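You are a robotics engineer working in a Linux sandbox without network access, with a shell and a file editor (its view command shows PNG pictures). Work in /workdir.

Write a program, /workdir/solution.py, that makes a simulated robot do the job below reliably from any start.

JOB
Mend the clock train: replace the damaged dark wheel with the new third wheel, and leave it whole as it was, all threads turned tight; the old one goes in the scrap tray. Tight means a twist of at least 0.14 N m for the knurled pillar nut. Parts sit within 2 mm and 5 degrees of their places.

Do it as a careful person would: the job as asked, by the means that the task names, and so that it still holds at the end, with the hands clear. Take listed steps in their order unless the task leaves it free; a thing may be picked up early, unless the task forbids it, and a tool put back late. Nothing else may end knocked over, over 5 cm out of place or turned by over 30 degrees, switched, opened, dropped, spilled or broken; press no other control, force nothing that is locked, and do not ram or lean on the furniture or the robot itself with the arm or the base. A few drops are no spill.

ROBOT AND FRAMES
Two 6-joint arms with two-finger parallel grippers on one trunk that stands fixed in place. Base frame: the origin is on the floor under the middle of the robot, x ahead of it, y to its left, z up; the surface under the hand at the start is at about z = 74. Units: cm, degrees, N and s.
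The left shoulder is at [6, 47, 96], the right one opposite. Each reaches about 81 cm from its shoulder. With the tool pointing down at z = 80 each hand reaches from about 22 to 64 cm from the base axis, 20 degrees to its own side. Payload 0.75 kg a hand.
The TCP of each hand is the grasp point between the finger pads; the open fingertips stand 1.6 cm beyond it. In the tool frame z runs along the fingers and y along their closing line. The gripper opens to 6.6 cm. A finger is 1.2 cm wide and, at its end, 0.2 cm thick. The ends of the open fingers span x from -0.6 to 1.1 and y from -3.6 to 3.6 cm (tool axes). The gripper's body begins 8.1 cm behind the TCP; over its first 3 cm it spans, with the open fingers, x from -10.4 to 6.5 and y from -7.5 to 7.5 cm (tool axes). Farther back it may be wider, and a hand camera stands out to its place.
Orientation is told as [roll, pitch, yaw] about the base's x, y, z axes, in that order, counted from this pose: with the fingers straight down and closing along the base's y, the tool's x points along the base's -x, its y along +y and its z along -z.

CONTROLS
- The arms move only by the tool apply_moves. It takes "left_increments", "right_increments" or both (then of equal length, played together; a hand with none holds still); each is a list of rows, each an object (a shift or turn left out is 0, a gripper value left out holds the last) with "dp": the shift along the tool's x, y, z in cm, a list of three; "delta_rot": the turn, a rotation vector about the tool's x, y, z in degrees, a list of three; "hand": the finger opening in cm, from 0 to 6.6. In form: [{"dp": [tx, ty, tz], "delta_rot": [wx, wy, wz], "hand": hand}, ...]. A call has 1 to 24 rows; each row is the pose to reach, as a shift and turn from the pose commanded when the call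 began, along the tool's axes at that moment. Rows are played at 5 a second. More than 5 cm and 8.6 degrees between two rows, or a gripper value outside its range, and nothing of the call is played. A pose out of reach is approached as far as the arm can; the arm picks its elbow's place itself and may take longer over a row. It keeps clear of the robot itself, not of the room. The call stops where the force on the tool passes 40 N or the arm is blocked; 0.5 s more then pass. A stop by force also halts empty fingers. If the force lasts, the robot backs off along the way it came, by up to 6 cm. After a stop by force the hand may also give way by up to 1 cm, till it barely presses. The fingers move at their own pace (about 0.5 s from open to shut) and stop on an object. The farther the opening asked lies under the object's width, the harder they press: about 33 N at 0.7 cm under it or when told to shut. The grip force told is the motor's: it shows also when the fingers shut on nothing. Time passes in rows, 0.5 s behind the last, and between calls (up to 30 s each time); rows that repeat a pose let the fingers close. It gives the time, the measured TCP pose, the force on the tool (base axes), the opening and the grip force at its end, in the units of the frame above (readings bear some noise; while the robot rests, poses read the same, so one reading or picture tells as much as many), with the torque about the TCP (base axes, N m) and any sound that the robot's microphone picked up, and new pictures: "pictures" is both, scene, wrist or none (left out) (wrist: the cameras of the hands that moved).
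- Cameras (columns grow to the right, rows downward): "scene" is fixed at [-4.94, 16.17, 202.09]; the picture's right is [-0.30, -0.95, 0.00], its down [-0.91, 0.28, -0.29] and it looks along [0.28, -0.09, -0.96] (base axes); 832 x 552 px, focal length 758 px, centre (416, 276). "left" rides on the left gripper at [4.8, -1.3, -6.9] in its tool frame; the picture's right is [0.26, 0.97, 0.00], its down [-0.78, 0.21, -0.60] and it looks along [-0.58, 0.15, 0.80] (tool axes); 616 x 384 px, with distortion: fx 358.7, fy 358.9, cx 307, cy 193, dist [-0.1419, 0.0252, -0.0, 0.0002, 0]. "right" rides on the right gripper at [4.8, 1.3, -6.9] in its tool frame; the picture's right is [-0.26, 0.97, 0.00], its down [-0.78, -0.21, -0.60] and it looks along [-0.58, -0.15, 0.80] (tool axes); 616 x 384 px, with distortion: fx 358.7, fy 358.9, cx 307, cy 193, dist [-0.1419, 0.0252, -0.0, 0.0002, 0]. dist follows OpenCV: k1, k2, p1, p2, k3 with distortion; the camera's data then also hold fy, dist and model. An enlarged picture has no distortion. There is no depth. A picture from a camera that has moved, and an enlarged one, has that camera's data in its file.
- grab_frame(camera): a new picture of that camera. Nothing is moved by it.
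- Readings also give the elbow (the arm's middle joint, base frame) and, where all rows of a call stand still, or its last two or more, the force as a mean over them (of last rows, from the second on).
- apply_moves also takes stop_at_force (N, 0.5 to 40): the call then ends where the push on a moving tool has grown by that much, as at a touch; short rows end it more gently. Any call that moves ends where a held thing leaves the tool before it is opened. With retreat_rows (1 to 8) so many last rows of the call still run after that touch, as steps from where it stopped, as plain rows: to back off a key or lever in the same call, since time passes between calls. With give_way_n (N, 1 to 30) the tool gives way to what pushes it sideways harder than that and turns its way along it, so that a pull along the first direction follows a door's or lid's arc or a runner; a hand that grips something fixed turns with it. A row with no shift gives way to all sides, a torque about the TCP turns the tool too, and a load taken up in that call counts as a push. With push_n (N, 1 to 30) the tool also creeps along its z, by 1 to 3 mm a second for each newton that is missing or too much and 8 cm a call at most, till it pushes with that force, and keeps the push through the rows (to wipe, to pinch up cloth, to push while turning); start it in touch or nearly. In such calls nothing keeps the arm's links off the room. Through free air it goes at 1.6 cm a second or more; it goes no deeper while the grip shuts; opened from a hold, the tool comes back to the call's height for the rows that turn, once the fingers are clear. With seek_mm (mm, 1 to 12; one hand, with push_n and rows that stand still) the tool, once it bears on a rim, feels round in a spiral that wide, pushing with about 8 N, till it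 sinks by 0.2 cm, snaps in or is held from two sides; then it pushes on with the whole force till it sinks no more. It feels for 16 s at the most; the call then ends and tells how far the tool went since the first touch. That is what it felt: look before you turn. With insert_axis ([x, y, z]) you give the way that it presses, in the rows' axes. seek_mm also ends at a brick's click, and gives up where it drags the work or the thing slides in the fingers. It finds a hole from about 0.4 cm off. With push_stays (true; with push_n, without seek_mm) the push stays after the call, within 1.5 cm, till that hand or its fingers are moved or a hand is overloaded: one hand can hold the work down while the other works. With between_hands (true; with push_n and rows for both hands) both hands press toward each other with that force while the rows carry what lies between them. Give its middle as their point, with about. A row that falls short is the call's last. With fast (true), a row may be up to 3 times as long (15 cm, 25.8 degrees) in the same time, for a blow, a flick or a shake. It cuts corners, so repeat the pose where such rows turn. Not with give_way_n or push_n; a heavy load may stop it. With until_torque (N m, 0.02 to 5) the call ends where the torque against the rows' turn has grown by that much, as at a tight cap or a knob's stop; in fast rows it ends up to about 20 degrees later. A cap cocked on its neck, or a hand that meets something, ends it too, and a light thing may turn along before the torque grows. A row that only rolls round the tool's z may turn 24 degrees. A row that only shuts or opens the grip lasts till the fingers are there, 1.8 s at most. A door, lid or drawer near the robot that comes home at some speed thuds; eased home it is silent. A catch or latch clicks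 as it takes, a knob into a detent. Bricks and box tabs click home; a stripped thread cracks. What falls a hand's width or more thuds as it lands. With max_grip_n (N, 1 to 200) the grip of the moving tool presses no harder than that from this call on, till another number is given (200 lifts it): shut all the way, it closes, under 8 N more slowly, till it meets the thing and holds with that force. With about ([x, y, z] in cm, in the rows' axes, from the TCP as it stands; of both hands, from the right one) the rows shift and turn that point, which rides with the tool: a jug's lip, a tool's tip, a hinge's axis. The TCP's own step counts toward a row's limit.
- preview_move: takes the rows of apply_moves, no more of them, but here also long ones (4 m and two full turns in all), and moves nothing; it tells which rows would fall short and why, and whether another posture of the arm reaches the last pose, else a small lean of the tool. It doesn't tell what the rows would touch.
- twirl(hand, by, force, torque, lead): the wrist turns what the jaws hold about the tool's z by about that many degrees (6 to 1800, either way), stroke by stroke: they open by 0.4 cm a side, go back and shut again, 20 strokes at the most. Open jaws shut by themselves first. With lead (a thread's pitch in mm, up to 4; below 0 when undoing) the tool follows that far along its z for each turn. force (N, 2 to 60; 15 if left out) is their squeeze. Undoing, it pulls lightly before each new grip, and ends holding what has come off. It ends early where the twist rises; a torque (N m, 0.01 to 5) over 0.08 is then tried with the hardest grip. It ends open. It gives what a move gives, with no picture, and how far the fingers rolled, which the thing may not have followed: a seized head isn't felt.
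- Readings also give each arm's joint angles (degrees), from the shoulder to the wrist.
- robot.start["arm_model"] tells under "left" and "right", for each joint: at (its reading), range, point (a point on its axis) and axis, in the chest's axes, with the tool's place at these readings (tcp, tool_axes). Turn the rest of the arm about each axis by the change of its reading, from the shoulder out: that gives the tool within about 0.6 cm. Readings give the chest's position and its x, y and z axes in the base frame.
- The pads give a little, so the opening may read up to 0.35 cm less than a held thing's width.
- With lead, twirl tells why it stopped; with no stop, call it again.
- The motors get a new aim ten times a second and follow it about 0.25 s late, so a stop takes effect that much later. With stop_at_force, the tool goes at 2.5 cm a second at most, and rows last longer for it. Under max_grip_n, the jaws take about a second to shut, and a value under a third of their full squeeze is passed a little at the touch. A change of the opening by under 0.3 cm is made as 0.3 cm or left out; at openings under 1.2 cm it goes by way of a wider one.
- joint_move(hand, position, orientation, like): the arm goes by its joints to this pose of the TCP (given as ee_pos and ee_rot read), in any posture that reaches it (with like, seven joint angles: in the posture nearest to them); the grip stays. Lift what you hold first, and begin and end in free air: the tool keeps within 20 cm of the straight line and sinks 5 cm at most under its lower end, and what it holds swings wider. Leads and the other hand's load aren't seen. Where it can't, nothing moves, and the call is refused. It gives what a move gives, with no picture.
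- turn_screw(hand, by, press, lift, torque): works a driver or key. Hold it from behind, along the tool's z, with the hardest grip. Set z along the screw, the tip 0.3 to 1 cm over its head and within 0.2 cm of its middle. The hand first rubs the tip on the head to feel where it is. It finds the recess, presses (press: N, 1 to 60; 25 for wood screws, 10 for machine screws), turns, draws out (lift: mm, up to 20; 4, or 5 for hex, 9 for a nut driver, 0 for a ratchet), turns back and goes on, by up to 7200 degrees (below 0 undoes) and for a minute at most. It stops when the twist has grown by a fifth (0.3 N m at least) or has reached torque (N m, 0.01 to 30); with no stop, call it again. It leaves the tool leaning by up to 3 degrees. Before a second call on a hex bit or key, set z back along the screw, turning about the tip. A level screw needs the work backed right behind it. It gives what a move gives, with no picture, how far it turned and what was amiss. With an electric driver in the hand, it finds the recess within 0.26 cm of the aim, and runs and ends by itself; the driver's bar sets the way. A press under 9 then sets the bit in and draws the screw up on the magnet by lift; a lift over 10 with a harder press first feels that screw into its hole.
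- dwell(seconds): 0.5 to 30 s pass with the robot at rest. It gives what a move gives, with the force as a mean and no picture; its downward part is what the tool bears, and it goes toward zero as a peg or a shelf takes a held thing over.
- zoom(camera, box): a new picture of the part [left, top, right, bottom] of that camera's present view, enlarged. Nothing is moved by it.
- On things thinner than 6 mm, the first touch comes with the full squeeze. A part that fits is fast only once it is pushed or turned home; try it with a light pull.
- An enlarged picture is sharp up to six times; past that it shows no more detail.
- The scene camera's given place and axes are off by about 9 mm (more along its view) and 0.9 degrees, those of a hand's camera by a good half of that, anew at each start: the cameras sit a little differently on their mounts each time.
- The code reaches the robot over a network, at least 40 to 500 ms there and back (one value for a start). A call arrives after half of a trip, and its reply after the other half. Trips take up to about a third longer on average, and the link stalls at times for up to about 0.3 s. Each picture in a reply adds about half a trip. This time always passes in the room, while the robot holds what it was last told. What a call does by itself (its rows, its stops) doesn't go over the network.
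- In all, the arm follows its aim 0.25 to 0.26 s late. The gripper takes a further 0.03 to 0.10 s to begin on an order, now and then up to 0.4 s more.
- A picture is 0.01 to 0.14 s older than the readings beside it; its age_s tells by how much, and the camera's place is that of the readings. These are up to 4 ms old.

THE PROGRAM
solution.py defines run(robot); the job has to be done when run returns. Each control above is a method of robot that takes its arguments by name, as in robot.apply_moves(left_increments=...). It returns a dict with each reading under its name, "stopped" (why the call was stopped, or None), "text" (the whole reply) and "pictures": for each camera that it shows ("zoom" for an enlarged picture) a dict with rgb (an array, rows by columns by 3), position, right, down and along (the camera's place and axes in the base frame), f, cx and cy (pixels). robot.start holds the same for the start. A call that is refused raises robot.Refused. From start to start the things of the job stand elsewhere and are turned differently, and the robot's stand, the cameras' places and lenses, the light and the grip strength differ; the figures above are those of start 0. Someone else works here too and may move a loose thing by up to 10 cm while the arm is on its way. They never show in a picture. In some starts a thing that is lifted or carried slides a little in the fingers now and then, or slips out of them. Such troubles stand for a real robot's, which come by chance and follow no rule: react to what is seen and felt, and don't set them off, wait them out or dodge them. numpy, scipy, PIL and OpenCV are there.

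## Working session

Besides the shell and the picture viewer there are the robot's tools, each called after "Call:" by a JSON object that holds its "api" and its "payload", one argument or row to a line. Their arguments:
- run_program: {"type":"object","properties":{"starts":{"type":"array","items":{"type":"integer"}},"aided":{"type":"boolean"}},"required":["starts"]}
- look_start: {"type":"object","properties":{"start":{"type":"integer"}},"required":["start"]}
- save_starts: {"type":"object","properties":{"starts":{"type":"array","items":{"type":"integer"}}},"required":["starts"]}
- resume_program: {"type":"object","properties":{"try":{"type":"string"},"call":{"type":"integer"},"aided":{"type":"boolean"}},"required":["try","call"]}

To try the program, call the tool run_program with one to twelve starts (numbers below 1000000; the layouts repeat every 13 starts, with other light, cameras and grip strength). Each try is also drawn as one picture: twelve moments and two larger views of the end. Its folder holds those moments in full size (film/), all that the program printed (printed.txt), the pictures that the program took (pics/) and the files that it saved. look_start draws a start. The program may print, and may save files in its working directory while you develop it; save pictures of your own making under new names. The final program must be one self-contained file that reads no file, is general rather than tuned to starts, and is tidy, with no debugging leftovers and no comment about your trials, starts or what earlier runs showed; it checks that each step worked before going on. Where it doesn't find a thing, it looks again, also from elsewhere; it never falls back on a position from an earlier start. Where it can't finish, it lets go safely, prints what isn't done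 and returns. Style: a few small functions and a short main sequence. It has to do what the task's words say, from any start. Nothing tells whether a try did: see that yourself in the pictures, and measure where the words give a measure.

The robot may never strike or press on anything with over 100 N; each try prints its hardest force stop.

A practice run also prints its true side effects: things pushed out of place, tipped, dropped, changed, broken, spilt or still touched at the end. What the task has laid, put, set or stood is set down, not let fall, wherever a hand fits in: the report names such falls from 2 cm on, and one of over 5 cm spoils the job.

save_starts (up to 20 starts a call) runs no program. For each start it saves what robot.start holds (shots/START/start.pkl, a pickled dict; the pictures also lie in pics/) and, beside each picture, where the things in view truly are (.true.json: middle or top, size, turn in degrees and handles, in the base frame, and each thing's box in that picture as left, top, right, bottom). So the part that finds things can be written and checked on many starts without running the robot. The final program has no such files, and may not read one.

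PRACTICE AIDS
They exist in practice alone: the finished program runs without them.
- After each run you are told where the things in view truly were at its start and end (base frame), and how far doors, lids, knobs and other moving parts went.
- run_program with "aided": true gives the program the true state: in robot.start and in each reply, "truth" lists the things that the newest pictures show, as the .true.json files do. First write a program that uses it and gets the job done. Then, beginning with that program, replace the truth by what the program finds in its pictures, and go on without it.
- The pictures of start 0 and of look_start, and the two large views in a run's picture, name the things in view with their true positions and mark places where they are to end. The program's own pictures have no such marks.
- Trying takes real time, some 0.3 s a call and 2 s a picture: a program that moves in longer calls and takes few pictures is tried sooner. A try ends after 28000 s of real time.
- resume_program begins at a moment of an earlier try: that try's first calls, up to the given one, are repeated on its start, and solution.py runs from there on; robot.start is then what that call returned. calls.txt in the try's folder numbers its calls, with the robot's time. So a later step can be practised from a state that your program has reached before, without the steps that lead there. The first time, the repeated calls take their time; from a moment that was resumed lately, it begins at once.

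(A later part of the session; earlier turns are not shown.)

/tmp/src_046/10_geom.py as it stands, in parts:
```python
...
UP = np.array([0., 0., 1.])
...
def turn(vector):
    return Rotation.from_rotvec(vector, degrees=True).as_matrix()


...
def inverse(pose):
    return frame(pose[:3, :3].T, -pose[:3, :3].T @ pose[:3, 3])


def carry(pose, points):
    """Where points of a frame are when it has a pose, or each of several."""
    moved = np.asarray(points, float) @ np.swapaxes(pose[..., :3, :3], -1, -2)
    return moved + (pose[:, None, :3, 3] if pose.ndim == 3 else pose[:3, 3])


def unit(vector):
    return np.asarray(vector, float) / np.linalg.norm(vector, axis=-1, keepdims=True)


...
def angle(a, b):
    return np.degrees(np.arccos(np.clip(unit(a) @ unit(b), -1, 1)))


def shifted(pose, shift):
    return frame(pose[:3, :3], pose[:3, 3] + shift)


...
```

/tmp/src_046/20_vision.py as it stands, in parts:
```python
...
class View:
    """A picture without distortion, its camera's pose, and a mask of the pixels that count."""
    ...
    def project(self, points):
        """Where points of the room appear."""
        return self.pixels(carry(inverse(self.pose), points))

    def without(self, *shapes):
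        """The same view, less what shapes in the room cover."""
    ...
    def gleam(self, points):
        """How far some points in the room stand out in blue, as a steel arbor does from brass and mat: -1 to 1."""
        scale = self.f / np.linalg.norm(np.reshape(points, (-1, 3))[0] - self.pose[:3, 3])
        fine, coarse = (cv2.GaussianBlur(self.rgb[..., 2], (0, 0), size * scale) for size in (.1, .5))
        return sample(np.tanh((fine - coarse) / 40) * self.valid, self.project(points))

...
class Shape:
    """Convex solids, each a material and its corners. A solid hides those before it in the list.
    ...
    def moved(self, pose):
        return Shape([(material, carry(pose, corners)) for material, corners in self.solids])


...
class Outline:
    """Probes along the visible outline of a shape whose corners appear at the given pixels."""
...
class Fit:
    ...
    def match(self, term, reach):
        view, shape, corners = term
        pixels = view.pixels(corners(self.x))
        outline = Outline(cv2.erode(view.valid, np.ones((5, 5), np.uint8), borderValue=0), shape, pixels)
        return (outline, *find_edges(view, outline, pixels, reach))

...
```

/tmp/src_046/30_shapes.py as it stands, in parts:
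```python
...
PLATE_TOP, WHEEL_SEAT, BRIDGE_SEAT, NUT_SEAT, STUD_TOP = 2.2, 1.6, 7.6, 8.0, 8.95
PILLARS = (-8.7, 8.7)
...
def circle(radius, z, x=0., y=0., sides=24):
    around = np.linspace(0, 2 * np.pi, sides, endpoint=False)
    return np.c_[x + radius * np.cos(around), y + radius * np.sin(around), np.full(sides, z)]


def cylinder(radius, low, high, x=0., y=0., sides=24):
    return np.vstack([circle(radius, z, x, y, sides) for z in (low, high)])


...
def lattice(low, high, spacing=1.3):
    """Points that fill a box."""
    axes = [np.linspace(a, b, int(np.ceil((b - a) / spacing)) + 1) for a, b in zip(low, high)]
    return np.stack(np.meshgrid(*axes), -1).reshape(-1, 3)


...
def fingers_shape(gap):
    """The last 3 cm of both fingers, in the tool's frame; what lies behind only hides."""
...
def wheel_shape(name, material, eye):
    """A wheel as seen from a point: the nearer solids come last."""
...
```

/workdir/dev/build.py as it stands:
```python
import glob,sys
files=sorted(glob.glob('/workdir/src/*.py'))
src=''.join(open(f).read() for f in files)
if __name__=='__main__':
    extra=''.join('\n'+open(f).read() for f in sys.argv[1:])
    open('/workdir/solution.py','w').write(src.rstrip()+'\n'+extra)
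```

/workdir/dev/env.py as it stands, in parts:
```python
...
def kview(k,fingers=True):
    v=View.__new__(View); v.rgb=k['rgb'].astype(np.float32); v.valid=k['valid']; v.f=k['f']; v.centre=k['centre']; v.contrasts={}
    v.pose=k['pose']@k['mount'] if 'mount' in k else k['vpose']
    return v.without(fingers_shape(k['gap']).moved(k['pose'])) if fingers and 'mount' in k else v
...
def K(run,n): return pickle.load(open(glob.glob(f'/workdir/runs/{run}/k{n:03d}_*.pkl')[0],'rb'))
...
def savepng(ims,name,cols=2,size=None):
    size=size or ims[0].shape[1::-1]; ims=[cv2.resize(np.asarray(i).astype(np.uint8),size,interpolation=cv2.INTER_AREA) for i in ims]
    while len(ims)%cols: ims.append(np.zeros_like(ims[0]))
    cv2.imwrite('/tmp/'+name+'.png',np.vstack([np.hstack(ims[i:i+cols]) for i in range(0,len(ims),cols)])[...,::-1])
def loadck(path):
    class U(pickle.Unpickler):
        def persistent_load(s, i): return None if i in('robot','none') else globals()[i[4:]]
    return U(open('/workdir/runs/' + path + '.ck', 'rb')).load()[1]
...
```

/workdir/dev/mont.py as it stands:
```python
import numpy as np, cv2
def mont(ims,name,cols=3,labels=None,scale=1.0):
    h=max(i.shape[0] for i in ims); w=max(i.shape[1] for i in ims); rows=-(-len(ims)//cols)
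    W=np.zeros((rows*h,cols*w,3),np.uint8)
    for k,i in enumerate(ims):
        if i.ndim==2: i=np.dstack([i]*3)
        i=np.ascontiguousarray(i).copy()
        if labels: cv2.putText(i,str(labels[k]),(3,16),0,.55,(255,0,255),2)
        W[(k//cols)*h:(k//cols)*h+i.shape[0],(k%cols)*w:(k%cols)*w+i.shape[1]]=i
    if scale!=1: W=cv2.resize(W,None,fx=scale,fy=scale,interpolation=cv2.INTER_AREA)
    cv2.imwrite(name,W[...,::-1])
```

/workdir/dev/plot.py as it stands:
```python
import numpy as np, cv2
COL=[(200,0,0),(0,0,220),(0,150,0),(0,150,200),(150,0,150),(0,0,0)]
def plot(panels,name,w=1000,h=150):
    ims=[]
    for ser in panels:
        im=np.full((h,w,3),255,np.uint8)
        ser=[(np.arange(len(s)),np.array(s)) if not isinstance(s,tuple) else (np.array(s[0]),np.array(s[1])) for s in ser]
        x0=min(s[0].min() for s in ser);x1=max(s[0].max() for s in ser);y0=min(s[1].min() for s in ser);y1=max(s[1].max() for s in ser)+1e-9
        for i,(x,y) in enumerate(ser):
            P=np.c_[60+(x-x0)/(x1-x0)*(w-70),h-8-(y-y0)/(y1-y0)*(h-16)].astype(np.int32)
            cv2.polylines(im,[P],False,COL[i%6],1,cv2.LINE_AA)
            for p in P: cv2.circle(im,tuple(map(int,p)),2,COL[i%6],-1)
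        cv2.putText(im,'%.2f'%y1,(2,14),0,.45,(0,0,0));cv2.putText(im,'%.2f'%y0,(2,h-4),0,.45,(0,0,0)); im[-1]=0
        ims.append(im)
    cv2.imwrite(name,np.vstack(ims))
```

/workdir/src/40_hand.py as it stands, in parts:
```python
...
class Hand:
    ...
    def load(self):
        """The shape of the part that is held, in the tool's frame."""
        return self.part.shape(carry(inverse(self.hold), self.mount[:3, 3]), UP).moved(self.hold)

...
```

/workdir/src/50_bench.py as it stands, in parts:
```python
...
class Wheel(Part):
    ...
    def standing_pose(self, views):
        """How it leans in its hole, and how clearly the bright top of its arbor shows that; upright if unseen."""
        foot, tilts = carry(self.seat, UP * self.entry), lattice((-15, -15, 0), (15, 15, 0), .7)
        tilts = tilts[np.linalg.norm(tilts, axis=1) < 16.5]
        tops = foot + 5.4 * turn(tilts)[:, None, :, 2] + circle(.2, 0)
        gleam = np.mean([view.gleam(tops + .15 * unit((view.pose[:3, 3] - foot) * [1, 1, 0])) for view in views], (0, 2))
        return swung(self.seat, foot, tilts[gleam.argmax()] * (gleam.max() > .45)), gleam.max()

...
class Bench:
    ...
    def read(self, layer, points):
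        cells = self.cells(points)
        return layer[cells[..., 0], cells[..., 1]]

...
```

```bash
cd /workdir; sed -n '160,181p' runs/051_start149/log.txt | cut -c1-190; cat src/70_plan.py
```

```text
  rest r spare 0.5 [48.   -5.5  75.24] tool tilt 10 slack 4.2 cpu 0.1
  sight k47 r t 405.8 True [ 0.03 -0.05  0.07 -0.09  0.2   0.07] sup 0.81 n 218 sd [0.05 0.03 0.06]
  spot k48 escape wheel True [48.03 -3.9  74.94] az -77 tilt 72 sup 0.77 n 124 cpu 0.7
  settle True [ 0.    0.05 -0.02] [ 0.25 -0.15 -0.08] dt 0.7
  sight k49 r t 414.1 True [-0.01  0.01  0.    0.01 -0.03  0.04] sup 0.87 n 159 sd [0.04 0.07 0.08]
  gauge True [-0.01 -0.    0.16  0.01  2.99 -0.01] at [-4.42 -0.    4.26] sup 0.94 n 30 tilt 67.1 err(tool) [-0.16  0.08  0.16] tilt 69
  rest r spare 1.25 None  cpu 0.1
  rest r spare 0.5 [48.   -5.5  75.24] tool tilt 14 slack 4.7 cpu 0.1
  sight k50 r t 415.9 True [ 0.   -0.01 -0.04 -0.03 -0.11  0.03] sup 0.65 n 113 sd [0.03 0.06 0.08]
  sight k51 r t 424.1 True [ 0.   -0.02  0.01  0.05  0.   -0.02] sup 0.73 n 153 sd [0.04 0.03 0.07]
  spot k52 escape wheel True [47.88 -5.52 74.94] az -78 tilt 73 sup 0.78 n 126 cpu 0.7
  sight k53 r t 432.1 True [-0.1   0.09  0.04  0.85  0.36  0.2 ] sup 0.84 n 225 sd [0.03 0.05 0.08]
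  spot k54 escape wheel True [47.82 -5.6  74.99] az -79 tilt 73 sup 0.83 n 131 cpu 0.7
  settle True [ 0.01 -0.03 -0.04] [ 0.09 -0.04 -0.11] dt 1.5
  sight k55 r t 440.8 True [ 0.04 -0.05  0.02  0.1  -0.11  0.05] sup 0.81 n 226 sd [0.02 0.04 0.07]
  gauge True [ 0.02 -0.06  0.17  0.2   0.51 -0.11] at [ 3.23 -0.06  6.11] sup 0.70 n 107 tilt 73.3 err(tool) [0.16 0.   0.04] tilt 71
CHECKPOINT held3 call 262 t 440.8
  sight k56 r t 447.6 False [-0.07  0.04 -0.08 -0.42  0.09 -0.09] sup 0.92 n 12 sd [0.25 0.16 0.27]
  gauge True [-0.14  0.01 -0.   -0.32 -0.22  0.71] at [ 3.09 -0.04  6.11] sup 0.77 n 109 tilt 0.3 err(tool) [ 0.52  0.19 -0.03] tilt 2
  sight k57 r t 451.0 True [-0.02 -0.02  0.03  0.62  0.04  0.14] sup 0.75 n 54 sd [0.13 0.04 0.08]
  gauge True [-0.19 -0.    0.32  0.11 -2.87 -0.03] at [ 2.9  -0.04  6.43] sup 0.34 n 49 tilt 3.3 err(tool) [ 0.53  0.15 -0.23] tilt 2
  settle False [-0.13  0.08 -0.09] [0.25 0.28 0.07] dt 4.2


# ---------------------------------------------------------------- planning
# A hold is (its effort, hand, lean, height): one way to have a part in the fingers, whatever the spin.

HOVER, SPARES, STEADY_BEND = 4., (1.25, .5, 0), 40


def effort(hand, poses):
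    """How awkward a tool pose, or each of several, is for an arm; infinite out of its reach."""
    slack = hand.chain.slack(poses)
    twist = wrap(bearing(poses[..., :3, 1].T) - 90 - bearing((poses[..., :3, 3] - hand.chain.shoulder).T))
    lean, roll = np.degrees([np.arccos(-poses[..., 2, 2].clip(-1, 1)), np.arcsin(np.abs(poses[..., 2, 1]).clip(0, 1))])
    return np.where(slack > .5, lean / 40 + (twist / 110) ** 2 + roll / 15 + np.maximum(0, 4 - slack) / 3, np.inf)


def sweep(relief, hand, nut, lean):
    """The first and the last spin of the widest stroke that a hand can give a nut; a stretched arm would be unsteady."""
    outward = bearing(carry(inverse(nut.seat), hand.chain.shoulder)) + 180
    runs = [[outward]]
    for spin in outward + np.arange(-160, 161, 5):
        if relief.allows(hand, nut.seat @ nut.grasp(spin, lean), nut.opening, bend=STEADY_BEND):
            runs[-1].append(spin)
        else:
            runs.append([spin + 5])
    widest = max(runs, key=len)
    return widest[min(1, len(widest) - 1)], widest[-1]


def seat_poses(relief, hand, part, hold):
    """The tool poses that put a held part on its seat, each with its effort, the easiest first."""
    poses = np.array([part.seat @ spun(spin) @ inverse(hold) for spin in part.seat_spins])
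    efforts = effort(hand, poses) + part.blindness(poses)
    for index in np.argsort(efforts):
        if efforts[index] < np.inf and relief.workable(hand, poses[index], part, part.lift):
            yield efforts[index], poses[index]


def fitting_holds(shop, part):
    """The holds in which a part can be taken from its seat or put on it."""
    holds, relief = [], shop.relief(part)
    for hand in shop.hands:
        for rank, lean in enumerate(part.leans):
            if isinstance(part, Nut):
                first, last = sweep(relief, hand, part, lean)
                midway = effort(hand, part.seat @ part.grasp((first + last) / 2, lean))
                efforts = [600 / (last - first) + lean / 25 + midway] if last - first > 35 else []
            else:
                efforts = [next(seat_poses(relief, hand, part, inverse(part.grasp(spin, lean))), [np.inf])[0] + rank / 2
                           for spin in part.spins[:2]]
            holds += [(min(efforts), hand, lean, None)] if min(efforts, default=np.inf) < np.inf else []
    if not holds:
        raise Failed(f'the seat of the {part.name} is out of reach')
    return sorted(holds, key=lambda hold: hold[0])


def all_holds(shop, part):
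    ways = [(lean, None) for lean in part.leans] + list(part.other_holds)
    return [(0, hand, *way) for hand in shop.hands for way in ways]


def grasps(relief, part, pose, holds, spins):
    """Each hold and grasp with which a part can be taken from a pose, the easiest first."""
    options = [(hold, part.grasp(spin, *hold[2:])) for hold in holds for spin in spins]
    efforts = [hold[0] + effort(hold[1], pose @ grasp) for hold, grasp in options]
    for index in np.argsort(efforts):
        hold, grasp = options[index]
        if efforts[index] < np.inf and relief.workable(hold[1], pose @ grasp, part, part.lift if part.fitted and pose is part.pose else HOVER):
            yield hold, grasp


def lying_poses(shop, relief, part, in_tray):
    """All poses in which a part could be laid in the tray, or on free mat; and the drawbacks of each.

    The nuts are to leave the mat beside the movement to the bridge, and no wheel is to roll against the trunk.
    """
    bench, poses, drawbacks = shop.bench, [], []
    free = np.insert(bench.places[::6, ::6][relief.room[::6, ::6] > 1], 2, TABLE, axis=1)
    places = carry(shop.tray.pose, [UP * shop.tray.floor]) if in_tray else free
    detour = np.linalg.norm(places - part.seat[:3, 3], axis=1) / 20
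    if isinstance(part, Wheel):
        detour += 2 * ramp(places[:, 0], TRUNK_FRONT + 11, TRUNK_FRONT + 5)
    if isinstance(part, Nut):
        detour += 1.5 * ramp(np.abs(carry(inverse(shop.movement.pose), places)[:, 0]), 16, 11)
    for azimuth in bearing(shop.movement.pose[:3, 0]) + np.arange(0, 360, 15):
        room = bench.read(relief.room, places[:, None] + carry(spun(azimuth), part.footprint)).min(1) + in_tray
        poses += [spun(azimuth, place) @ part.rests[0] for place in places[room > .6]]
        drawbacks += list((1 / room.clip(.6, 4) + detour)[room > .6])
    return np.reshape(poses, (-1, 4, 4)), np.array(drawbacks)


def resting_pose(shop, hand, part, grasp, holds, spare):
    """Where a hand best lays a part: on the mat, for one of the holds to take it again; without any, in the tray."""
    relief = shop.relief(part, spare)
    lying, drawbacks = lying_poses(shop, relief, part, not holds)
    takers = [(extra, other, lying @ part.grasp(half, *way)) for extra, other, *way in holds for half in (0, 180)]
    later = np.array([extra + effort(other, poses) for extra, other, poses in takers] or [0 * drawbacks])
    poses = np.concatenate([lying @ part.tipping(grasp) @ spun(half - yaw_of(grasp)) for half in (0, 180)])
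    poses[:, 2, 3] += np.clip(TABLE - carry(poses @ grasp, finger_points(part.opening)[:60])[..., 2].min(1), 0, 1.7)
    efforts = effort(hand, poses @ grasp) + np.tile(drawbacks + later.min(0), 2)
    order = np.argsort(efforts)[:np.isfinite(efforts).sum()]
    for batch in np.array_split(order, len(order) // 200 + 1):
        batch = batch[relief.clears(poses[batch] @ grasp, part.opening)]
        places = batch % max(len(lying), 1)
        clear = [relief.clears(taken[places], part.opening) & (cost[places] < later.min(0)[places] + 1.5)
                 for (_, _, taken), cost in zip(takers, later)]
        for index in batch[np.any(clear, 0)][:20] if holds else batch:
            rest = lying[index % len(lying)]
            rolled = [swung(rest, rest[:3, 3], UP * roll) for roll in {0, part.roll * spare, -part.roll * spare}]
            if relief.workable(hand, poses[index] @ grasp, part, HOVER) and (
                    not holds or all(any(grasps(relief, part, pose, holds, (0, 180))) for pose in rolled)):
                return poses[index]
    return None


def first_move(shop, part, holds, next_holds):
    """A hand and grasp, of the holds, to take a part with, and a pose to lay it in for the next holds; or None."""
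    for spare in SPARES + (-.25,) * (not part.fitted):
        useless = []
        for hold, grasp in grasps(shop.relief(part, 0 if part.fitted else min(spare, .5)), part, part.pose, holds, part.spins):
            pose = None if hold in useless else resting_pose(shop, hold[1], part, grasp, next_holds, max(spare, 0))
            if pose is not None:
                return hold[1], grasp, pose
            useless.append(hold)
    return None


def drag_move(shop, part):
    """A hand, its pose with the shut fingertips on a part, and the way to draw that into the open; or None."""
    relief, outline, top = shop.relief(part, -.25), carry(part.pose, part.footprint), part.bulk.points[:, 2].max()
    touches = [(hand, tool_pose(np.r_[part.middle(part.pose)[:2], top], yaw, lean, FINGERTIP))
               for hand in shop.hands for lean in (0, 15, 30, 45) for yaw in range(0, 360, 30)]
    touches = [touch for touch in sorted(touches, key=lambda touch: effort(*touch)) if relief.allows(*touch, 0, -.5)]
    ways = [length * heading(azimuth) for length in (3, 5, 8) for azimuth in range(0, 360, 20)]
    ways.sort(key=lambda way: np.linalg.norm(way) / 4 - shop.bench.read(relief.room, outline + way).clip(0, 2).min())
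    for way in ways:
        blocked = [np.sum(shop.bench.read(relief.known, outline + way * share) > 0) for share in np.linspace(0, 1, 6)]
        if blocked[-1] == 0 and max(np.diff(blocked)) <= 0 and any(
                grasps(shop.relief(part, .5), part, shifted(part.pose, way), all_holds(shop, part), part.spins)):
            for hand, pose in touches:
                if all(relief.allows(hand, shifted(pose, shift), 0) for shift in (way, UP * HOVER, way + UP * HOVER)):
                    return hand, pose, way
    return None


def last_move(shop, hand, holds):
    """The pose in which a hand is to lay its part, and the grasp; at a pinch it is laid askew, or for any hold."""
    part, grasp = hand.part, inverse(hand.hold)
    options = [(grasp, holds, spare) for spare in SPARES]
    options += [(grasp @ swung(np.eye(4), FINGERTIP, (0, tilt, 0)), holds, 0) for tilt in (5, -5, 10, -10)]
    for grasp, takers, spare in options + [(grasp, all_holds(shop, part), 0)]:
        pose = resting_pose(shop, hand, part, grasp, takers, spare)
        if pose is not None:
            return pose, grasp
    raise Failed(f'there is no place to lay the {part.name}')
```

```bash
cd /workdir; cat > /tmp/a.py <<'E'
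exec(open('/workdir/dev/env.py').read())
for run,n in (('051_start149',56),('051_start156',49),('051_start156',103),('051_start155',60),('051_start154',41),('051_start152',46)):
    k=K(run,n)
    if not k.get('part'): print(run,n,k['tag'],k.get('part')); continue
    key='escape' if 'escape' in k['part'] else 'third'
    hid=fingers_shape(k['gap'])+wheel_shape(key,'bright',carry(inverse(k['hold']),k['mount'][:3,3])).moved(k['hold'])
    shape=Shape(k['solids']); out=[]
    for fac in (0,12,18,24,30,36):
        pose=shifted(k['pose'],k['pose'][:3,2]*[-fac,-fac,0]+UP*(fac>0))
        v=kview(dict(k,pose=pose),False).without(hid.moved(pose))
        out.append(len(Outline(cv2.erode(v.valid,np.ones((5,5),np.uint8),borderValue=0),shape,v.project(shape.points)).first))
    print(run,n,k['part'],'lean %.0f'%angle(k['pose'][:3,2],-UP),k['pose'][:3,3],out)
E
python3 /tmp/a.py
```

```text
051_start149 56 escape wheel lean 34 [37.04 -1.97 90.35] [7, 74, 103, 173, 221, 153]
051_start156 49 new wheel lean 27 [46.78 21.33 81.67] [155, 252, 240, 157, 115, 65]
051_start156 103 escape wheel lean 38 [48.32 29.18 81.09] [0, 0, 0, 0, 0, 0]
051_start155 60 escape wheel lean 39 [ 45.68 -14.58  81.1 ] [257, 97, 12, 0, 0, 0]
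051_start154 41 escape wheel lean 38 [ 47.54 -11.57  80.84] [189, 0, 0, 0, 0, 0]
051_start152 46 new wheel lean 25 [44.01 -6.19 81.37] [84, 347, 423, 451, 377, 313]
```

```bash
cd /workdir; cat > /tmp/a.py <<'E'
import glob,re,numpy as np
np.set_printoptions(precision=2,suppress=True,linewidth=200)
A=[];B=[]
for f in sorted(glob.glob('/workdir/runs/0[345][01369]_start*/log.txt')):
    step=None; c=None
    for l in open(f):
        if l.startswith('=='): step=l.split()[1:3]; c=None
        if l.startswith('CHECKPOINT held') and step[1] in('new','escape'): c=0
        m=re.match(r'  gauge (\w+) \[(.*?)\] .* sup (\S+) n (\d+)',l)
        if m and c is not None:
            c+=1; r=(float(m[3]),int(m[4]),*map(float,m[2].split()[:3]))
            if c==1: A.append(r)
            if c==2: B.append(r)
A=np.array(A);B=np.array(B)
print(np.sort(A[:,0])[:30],len(A)); print(np.sort(B[:,0])[::4])
b=B[B[:,0]*B[:,1]>15]; print(b[np.argsort(b[:,0])])
E
python3 /tmp/a.py | head -70
```

```text
[0.24 0.33 0.34 0.38 0.39 0.4  0.4  0.41 0.41 0.43 0.43 0.43 0.43 0.44 0.47 0.47 0.48 0.49 0.5  0.5  0.5  0.51 0.51 0.51 0.52 0.52 0.52 0.53 0.54 0.54] 134
[0.07 0.12 0.15 0.16 0.17 0.18 0.19 0.2  0.22 0.23 0.23 0.23 0.25 0.25 0.26 0.26 0.27 0.27 0.28 0.29 0.3  0.31 0.32 0.32 0.33 0.34 0.35 0.36 0.37 0.39 0.4  0.41 0.44 0.49]
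[[ 0.31 58.    0.    0.    0.  ]
 [ 0.32 50.    0.    0.    0.  ]
 [ 0.32 47.    0.    0.    0.  ]
 [ 0.32 52.    0.    0.    0.  ]
 [ 0.32 56.    0.    0.    0.  ]
 [ 0.32 48.   -0.26  0.    0.2 ]
 [ 0.33 51.    0.    0.    0.  ]
 [ 0.33 46.    0.05  0.05  0.18]
 [ 0.34 58.    0.    0.    0.  ]
 [ 0.34 45.    0.    0.    0.  ]
 [ 0.34 49.   -0.19 -0.    0.32]
 [ 0.34 49.    0.    0.    0.  ]
 [ 0.35 54.    0.    0.    0.  ]
 [ 0.35 51.    0.    0.    0.  ]
 [ 0.35 59.    0.    0.    0.  ]
 [ 0.35 57.    0.    0.    0.  ]
 [ 0.35 49.   -0.17 -0.03  0.13]
 [ 0.36 69.    0.    0.    0.  ]
 [ 0.36 51.    0.    0.    0.  ]
 [ 0.36 51.    0.    0.04  0.09]
 [ 0.36 53.   -0.17  0.01  0.14]
 [ 0.37 50.   -0.14 -0.07  0.19]
 [ 0.37 59.   -0.08  0.04  0.06]
 [ 0.37 53.   -0.26 -0.06  0.17]
 [ 0.37 55.   -0.19 -0.06  0.35]
 [ 0.38 48.    0.    0.    0.  ]
 [ 0.38 62.   -0.01  0.01  0.19]
 [ 0.39 54.   -0.02  0.02  0.05]
 [ 0.39 62.   -0.1   0.01  0.15]
 [ 0.39 59.   -0.08  0.01  0.04]
 [ 0.4  57.   -0.21 -0.03  0.16]
 [ 0.4  58.   -0.01 -0.    0.02]
 [ 0.4  54.   -0.34 -0.06  0.22]
 [ 0.4  44.    0.    0.    0.  ]
 [ 0.4  59.   -0.15  0.02  0.14]
 [ 0.41 42.    0.05  0.01 -0.03]
 [ 0.43 72.    0.02  0.05 -0.02]
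 [ 0.43 61.   -0.08 -0.05  0.08]
 [ 0.43 75.   -0.14  0.03  0.08]
 [ 0.44 70.   -0.03  0.03 -0.07]
 [ 0.44 80.   -0.11  0.01  0.05]
 [ 0.44 69.   -0.18 -0.07  0.22]
 [ 0.48 53.   -0.02 -0.01  0.03]
 [ 0.49 68.   -0.1   0.02  0.07]]
```

```bash
cd /workdir; grep -n "stands\|STRAIGHTEN\|^==" runs/051_start518/log.txt | cut -c1-150 | head -70; ls runs/051_start518/pics | grep -i zoom | head -40; grep -h "stands" runs/0{43,46,51}_start*/log.txt | awk '{print $2, ($4>3.4?"lean":"up"), ($5>.45?"seen":"unseen")}' | sort | uniq -c
```

```text
10:== take_out first pillar nut t 37.2 04:26
38:== take_out second pillar nut t 144.0 04:29
66:== take_out train bridge t 250.3 04:32
77:== take_out escape wheel t 281.2 04:33
78:  stands escape wheel 16.4 0.86
79:  stands damaged wheel 1.1 0.91
80:  stands centre wheel 1.1 0.83
81: STRAIGHTEN escape wheel 16.4 [('thi', 28)] t 290.0
85:  stands escape wheel 10.2 0.86
86:  stands damaged wheel 1.5 0.87
87:  stands centre wheel 1.1 0.81
88: STRAIGHTEN escape wheel 10.2 [('thi', 28), ('esc', 10)] t 312.3
92:  stands escape wheel 16.4 0.86
93:  stands damaged wheel 1.5 0.88
94:  stands centre wheel 1.8 0.81
95: STRAIGHTEN escape wheel 16.4 [('thi', 28)] t 336.6
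99:  stands escape wheel 16.4 0.87
100:  stands damaged wheel 1.8 0.87
101:  stands centre wheel 1.1 0.82
102: STRAIGHTEN escape wheel 16.4 [('thi', 28), ('esc', 11)] t 360.7
106:  stands escape wheel 1.1 0.88
107:  stands damaged wheel 1.1 0.88
108:  stands centre wheel 1.8 0.81
130:== scrap damaged wheel t 419.2 04:36
131:  stands damaged wheel 1.8 0.86
132:  stands centre wheel 1.8 0.81
145:== fit new wheel t 463.2 04:37
146:  stands centre wheel 1.1 0.81
164:== fit escape wheel t 520.0 04:38
165:  stands new wheel 1.5 0.85
166:  stands centre wheel 1.8 0.80
180:== fit train bridge t 567.5 04:40
181:  stands escape wheel 16.4 0.85
182:  stands new wheel 1.5 0.86
183:  stands centre wheel 1.8 0.80
184: STRAIGHTEN escape wheel 16.4 [('dam', 60)] t 575.5
188:  stands escape wheel 16.4 0.84
189:  stands new wheel 6.9 0.81
190:  stands centre wheel 1.1 0.81
191: STRAIGHTEN escape wheel 16.4 [('thi', 7), ('esc', 11), ('dam', 60)] t 598.6
195:  stands escape wheel 14.6 0.80
196:  stands new wheel 7.1 0.83
197:  stands centre wheel 1.1 0.81
198: STRAIGHTEN escape wheel 14.6 [('thi', 7), ('esc', 12), ('dam', 60)] t 621.4
202:  stands escape wheel 16.4 0.82
203:  stands new wheel 6.9 0.82
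204:  stands centre wheel 1.1 0.81
205: STRAIGHTEN escape wheel 16.4 [('thi', 7), ('dam', 60)] t 651.3
209:  stands escape wheel 11.6 0.87
210:  stands new wheel 6.4 0.78
211:  stands centre wheel 1.1 0.79
212: STRAIGHTEN escape wheel 11.6 [('thi', 8), ('esc', 11), ('dam', 60)] t 676.0
274:  stands escape wheel 16.4 0.84
275:  stands new wheel 6.2 0.79
276:  stands centre wheel 1.1 0.80
277: STRAIGHTEN escape wheel 16.4 [('thi', 7), ('esc', 11), ('dam', 60)] t 879.8
281:  stands escape wheel 16.4 0.85
282:  stands new wheel 8.8 0.88
283:  stands centre wheel 1.8 0.80
284: STRAIGHTEN escape wheel 16.4 [('thi', 8), ('esc', 11), ('dam', 60)] t 904.0
288:  stands escape wheel 16.4 0.83
289:  stands new wheel 11.1 0.84
290:  stands centre wheel 1.1 0.81
291: STRAIGHTEN escape wheel 16.4 [('thi', 11), ('dam', 60)] t 926.8
295:  stands escape wheel 16.4 0.75
296:  stands new wheel 11.4 0.86
297:  stands centre wheel 1.8 0.80
298: STRAIGHTEN escape wheel 16.4 [('thi', 10), ('esc', 11), ('dam', 60)] t 949.8
302:  stands escape wheel 16.4 0.84
303:  stands new wheel 11.4 0.84
007_zoom.json
007_zoom.png
008_zoom.json
008_zoom.png
010_zoom.json
010_zoom.png
024_zoom.json
024_zoom.png
025_zoom.json
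025_zoom.png
169_zoom.json
169_zoom.png
182_zoom.json
182_zoom.png
199_zoom.json
199_zoom.png
214_zoom.json
214_zoom.png
227_zoom.json
227_zoom.png
254_zoom.json
254_zoom.png
278_zoom.json
278_zoom.png
279_zoom.json
279_zoom.png
281_zoom.json
281_zoom.png
332_zoom.json
332_zoom.png
368_zoom.json
368_zoom.png
381_zoom.json
381_zoom.png
393_zoom.json
393_zoom.png
410_zoom.json
410_zoom.png
425_zoom.json
425_zoom.png
      3 centre lean seen
    145 centre up seen
     50 damaged up seen
     20 escape lean seen
     48 escape up seen
      3 escape up unseen
     19 new lean seen
     53 new up seen
```

```bash
cd /workdir; cat > dev/stand.py <<'E'
exec(open('/workdir/dev/env.py').read())
import os,re
def views_of(run):
    """the zoom pictures of the movement (check_train) in a run, with a workshop"""
    w=loadck(run+'/take_out2'); out=[]
    for f in sorted(glob.glob(f'/workdir/runs/{run}/pics/*_zoom.json')):
        j=json.load(open(f)); j=j.get('camera',j); j['rgb']=cv2.imread(f[:-5]+'.png')[...,::-1]
        v=View(j,w.gains); v.pose=w.camera_fix@v.pose
        if np.linalg.norm(v.project(carry(w.movement.pose,UP*BRIDGE_SEAT))-np.array(v.valid.shape[::-1])/2)<12: out.append((int(os.path.basename(f)[:3]),v))
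    return w,out
E
cat > /tmp/a.py <<'E'
exec(open('/workdir/dev/stand.py').read())
print(json.load(open('/workdir/runs/051_start518/pics/169_zoom.json')))
w,V=views_of('051_start518'); print([n for n,_ in V])
ims=[]
for n,v in V:
    if n not in (169,182): continue
    wh=w.parts[3]; foot=carry(wh.seat,UP*wh.entry); p,_=wh.standing_pose([v]); im=v.rgb.astype(np.uint8).copy()
    im=cv2.resize(im,None,fx=3,fy=3,interpolation=cv2.INTER_CUBIC)
    for P,c in((wh.seat,(0,255,0)),(p,(255,0,0))):
        a,b=((v.project(carry(P,[UP*.6,UP*6]))+.5)*3).astype(int); cv2.circle(im,tuple(b.tolist()),16,c,1)
    ims.append(cv2.getRectSubPix(im,(700,600),tuple(((v.project(foot+UP*4)+.5)*3).tolist())))
savepng(ims,'st')
E
python3 /tmp/a.py
```

```text
{'position': [13.19, -63.27, 131.7], 'right': [0.9632, -0.2689, 0.0], 'down': [-0.1435, -0.5139, -0.8458], 'along': [0.2274, 0.8146, -0.5335], 'f': 1736.1, 'cx': 290.7, 'cy': 208.3, 'age_s': 0.116}
[169, 182, 199, 214, 227, 254, 281, 332, 368, 381, 393, 410, 425, 613, 627, 639, 651, 666, 848, 860, 872, 885, 900, 930, 945, 958]
```

View /tmp/st.png

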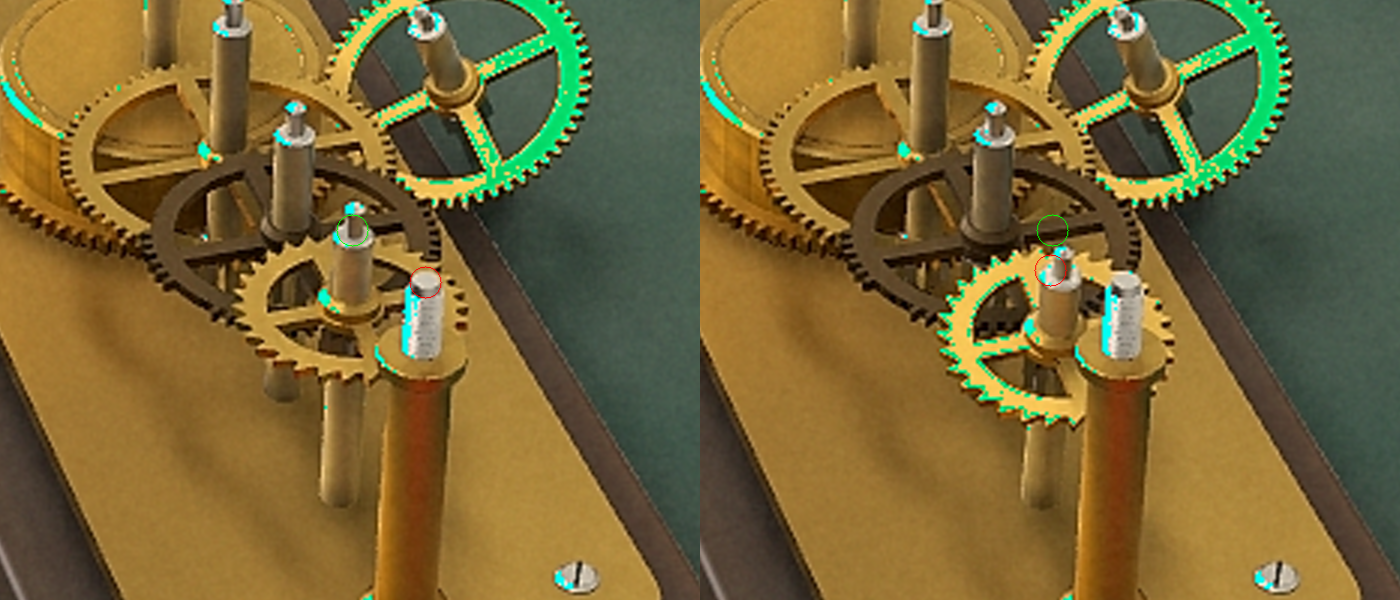

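```bash
cd /workdir; cat > /tmp/a.py <<'E'
exec(open('/workdir/dev/stand.py').read())
runs=[f[14:-8] for f in sorted(glob.glob('/workdir/runs/0[45]*_start*/log.txt')) if 'STRAIGHTEN' in open(f).read()]
print(runs)
tilts = lattice((-15, -15, 0), (15, 15, 0), .7); tilts = tilts[np.linalg.norm(tilts, axis=1) < 16.5]; size=np.linalg.norm(tilts,axis=1)
for run in runs:
    try: w,V=views_of(run)
    except Exception as e:
        print(run,'no ck'); continue
    studs=Shape([(None,cylinder(.35,NUT_SEAT-.4,STUD_TOP,x)) for x in PILLARS]).moved(w.movement.pose)
    for n,v in V:
        v=v.without(studs); row=[]
        for i in (3,5,6):
            wh=w.parts[i]; foot=carry(wh.seat,UP*wh.entry)
            tops = foot + 5.4 * turn(tilts)[:, None, :, 2] + circle(.2, 0)
            g=v.gleam(tops + .15 * unit((v.pose[:3, 3] - foot) * [1, 1, 0])).mean(1)
            if size[g.argmax()]>3.5 and g.max()>.45: row.append('%s %.0f %.2f/%.2f'%(wh.key[:3],size[g.argmax()],g.max(),g[size<3].max()))
        if row: print(run,n,*row,sep=' | ')
E
python3 /tmp/a.py; grep -h "STRAIGHTEN" runs/0{43,44,45,46,47,48,49,50,51}_start*/log.txt -H | grep -v 518 | cut -c6-130
```

```text
['044_start112', '044_start120', '045_start124', '045_start126', '045_start127', '045_start131', '045_start132', '045_start134', '045_start135', '051_start149', '051_start156', '051_start518']
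044_start112 | 406 | thi 10 0.97/-0.11
044_start120 | 276 | thi 11 0.95/-0.11 | cen 4 0.94/0.74
045_start124 | 217 | thi 11 0.97/-0.08
045_start124 | 229 | cen 7 0.93/0.45
045_start126 | 302 | cen 9 0.96/-0.15
045_start127 | 342 | thi 10 0.99/-0.11
045_start131 | 209 | esc 13 0.94/-0.02
045_start131 | 354 | cen 13 0.94/0.32
045_start132 | 240 | thi 12 0.97/0.15
045_start134 | 212 | esc 14 0.92/-0.08
045_start134 | 225 | esc 15 0.91/0.08
045_start134 | 237 | esc 16 0.77/0.48
045_start134 | 247 | thi 12 0.88/0.06
045_start135 | 235 | thi 12 0.99/-0.18 | cen 12 0.98/0.38
045_start135 | 251 | thi 12 0.99/-0.16
051_start149 | 101 | thi 7 0.93/0.17
051_start149 | 102 | esc 16 0.52/0.30
051_start149 | 209 | thi 7 0.52/0.39
051_start149 | 243 | esc 16 0.50/0.24
051_start149 | 443 | thi 10 0.91/-0.10
051_start149 | 457 | esc 15 0.54/0.35
051_start149 | 653 | esc 14 0.50/0.31
051_start149 | 805 | thi 10 0.91/-0.09 | cen 4 0.92/0.83
051_start149 | 819 | esc 11 0.51/0.35 | cen 5 0.93/0.65
051_start149 | 834 | esc 12 0.51/0.35
051_start156 | 245 | thi 16 0.92/0.08
051_start156 | 433 | thi 16 0.92/0.08 | cen 4 0.88/0.84
051_start156 | 447 | thi 16 0.92/0.08
051_start518 | 182 | esc 10 0.86/0.05
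051_start518 | 214 | esc 11 0.85/0.32
051_start518 | 281 | thi 15 0.65/0.19
051_start518 | 332 | esc 15 0.68/0.10
051_start518 | 381 | esc 11 0.82/0.19 | thi 7 0.81/0.46
051_start518 | 393 | esc 16 0.67/-0.03 | thi 7 0.83/0.51
051_start518 | 410 | thi 7 0.82/0.48
051_start518 | 425 | esc 12 0.87/0.44 | thi 6 0.78/0.49
051_start518 | 613 | esc 16 0.82/0.13 | thi 6 0.79/0.51
051_start518 | 627 | esc 11 0.78/0.04 | thi 9 0.88/0.01
051_start518 | 639 | thi 11 0.84/0.05
051_start518 | 651 | esc 10 0.58/0.23 | thi 11 0.86/0.04
051_start518 | 666 | thi 11 0.84/0.04
051_start518 | 848 | esc 11 0.82/0.01 | thi 11 0.85/-0.03
051_start518 | 860 | thi 12 0.84/0.05
051_start518 | 872 | esc 11 0.87/0.20 | thi 7 0.84/0.30
051_start518 | 885 | thi 7 0.84/0.34
051_start518 | 900 | esc 10 0.84/0.42 | thi 7 0.85/0.37
051_start518 | 930 | esc 12 0.85/-0.15 | thi 11 0.85/0.15
051_start518 | 945 | thi 11 0.83/0.15
044_start112/log.txt: STRAIGHTEN damaged wheel 10.5 [('thi', 60), ('esc', 71), ('dam', 11)] t 758.4
044_start120/log.txt: STRAIGHTEN damaged wheel 10.4 [('cen', 3), ('thi', 60), ('esc', 70), ('dam', 9)] t 477.3
045_start124/log.txt: STRAIGHTEN damaged wheel 10.9 [('thi', 59), ('esc', 129), ('dam', 10)] t 372.3
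045_start124/log.txt: STRAIGHTEN centre wheel 7.4 [('cen', 7), ('thi', 59), ('esc', 129)] t 391.1
045_start126/log.txt: STRAIGHTEN centre wheel 9.2 [('cen', 9), ('thi', 60), ('esc', 70), ('dam', 30)] t 613.3
045_start127/log.txt: STRAIGHTEN damaged wheel 10.3 [('thi', 59), ('esc', 71), ('dam', 11)] t 672.7
045_start131/log.txt: STRAIGHTEN escape wheel 13.5 [('thi', 59), ('esc', 12)] t 395.0
045_start131/log.txt: STRAIGHTEN centre wheel 13.3 [('cen', 12), ('thi', 59), ('esc', 71), ('dam', 60)] t 653.0
045_start132/log.txt: STRAIGHTEN damaged wheel 12.4 [('thi', 60), ('esc', 71), ('dam', 11)] t 392.4
045_start134/log.txt: STRAIGHTEN escape wheel 14.3 [('thi', 60), ('esc', 25), ('dam', 1)] t 386.4
045_start134/log.txt: STRAIGHTEN escape wheel 15.3 [('thi', 60), ('esc', 25)] t 408.6
045_start134/log.txt: STRAIGHTEN escape wheel 16.2 [('thi', 60), ('esc', 27), ('dam', 1)] t 427.4
045_start134/log.txt: STRAIGHTEN damaged wheel 11.8 [('thi', 60), ('esc', 71), ('dam', 12)] t 445.0
045_start135/log.txt: STRAIGHTEN centre wheel 11.9 [('cen', 12), ('thi', 60), ('esc', 71), ('dam', 12)] t 390.7
045_start135/log.txt: STRAIGHTEN damaged wheel 11.7 [('thi', 60), ('esc', 71), ('dam', 12)] t 412.4
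051_start149/log.txt: STRAIGHTEN new wheel 9.7 [('cen', 2), ('thi', 9), ('esc', 71), ('dam', 60)] t 572.8
051_start149/log.txt: STRAIGHTEN new wheel 9.9 [('cen', 3), ('thi', 9), ('esc', 71), ('dam', 60)] t 929.0
051_start149/log.txt: STRAIGHTEN centre wheel 4.5 [('cen', 3), ('esc', 71), ('dam', 60)] t 954.2
051_start149/log.txt: STRAIGHTEN new wheel 6.9 [('thi', 6), ('esc', 71), ('dam', 60)] t 1155.2
051_start156/log.txt: STRAIGHTEN centre wheel 3.9 [('cen', 3), ('thi', 60), ('esc', 71), ('dam', 60)] t 611.3grep: runs/047_start*/log.txt: No such file or directory
```

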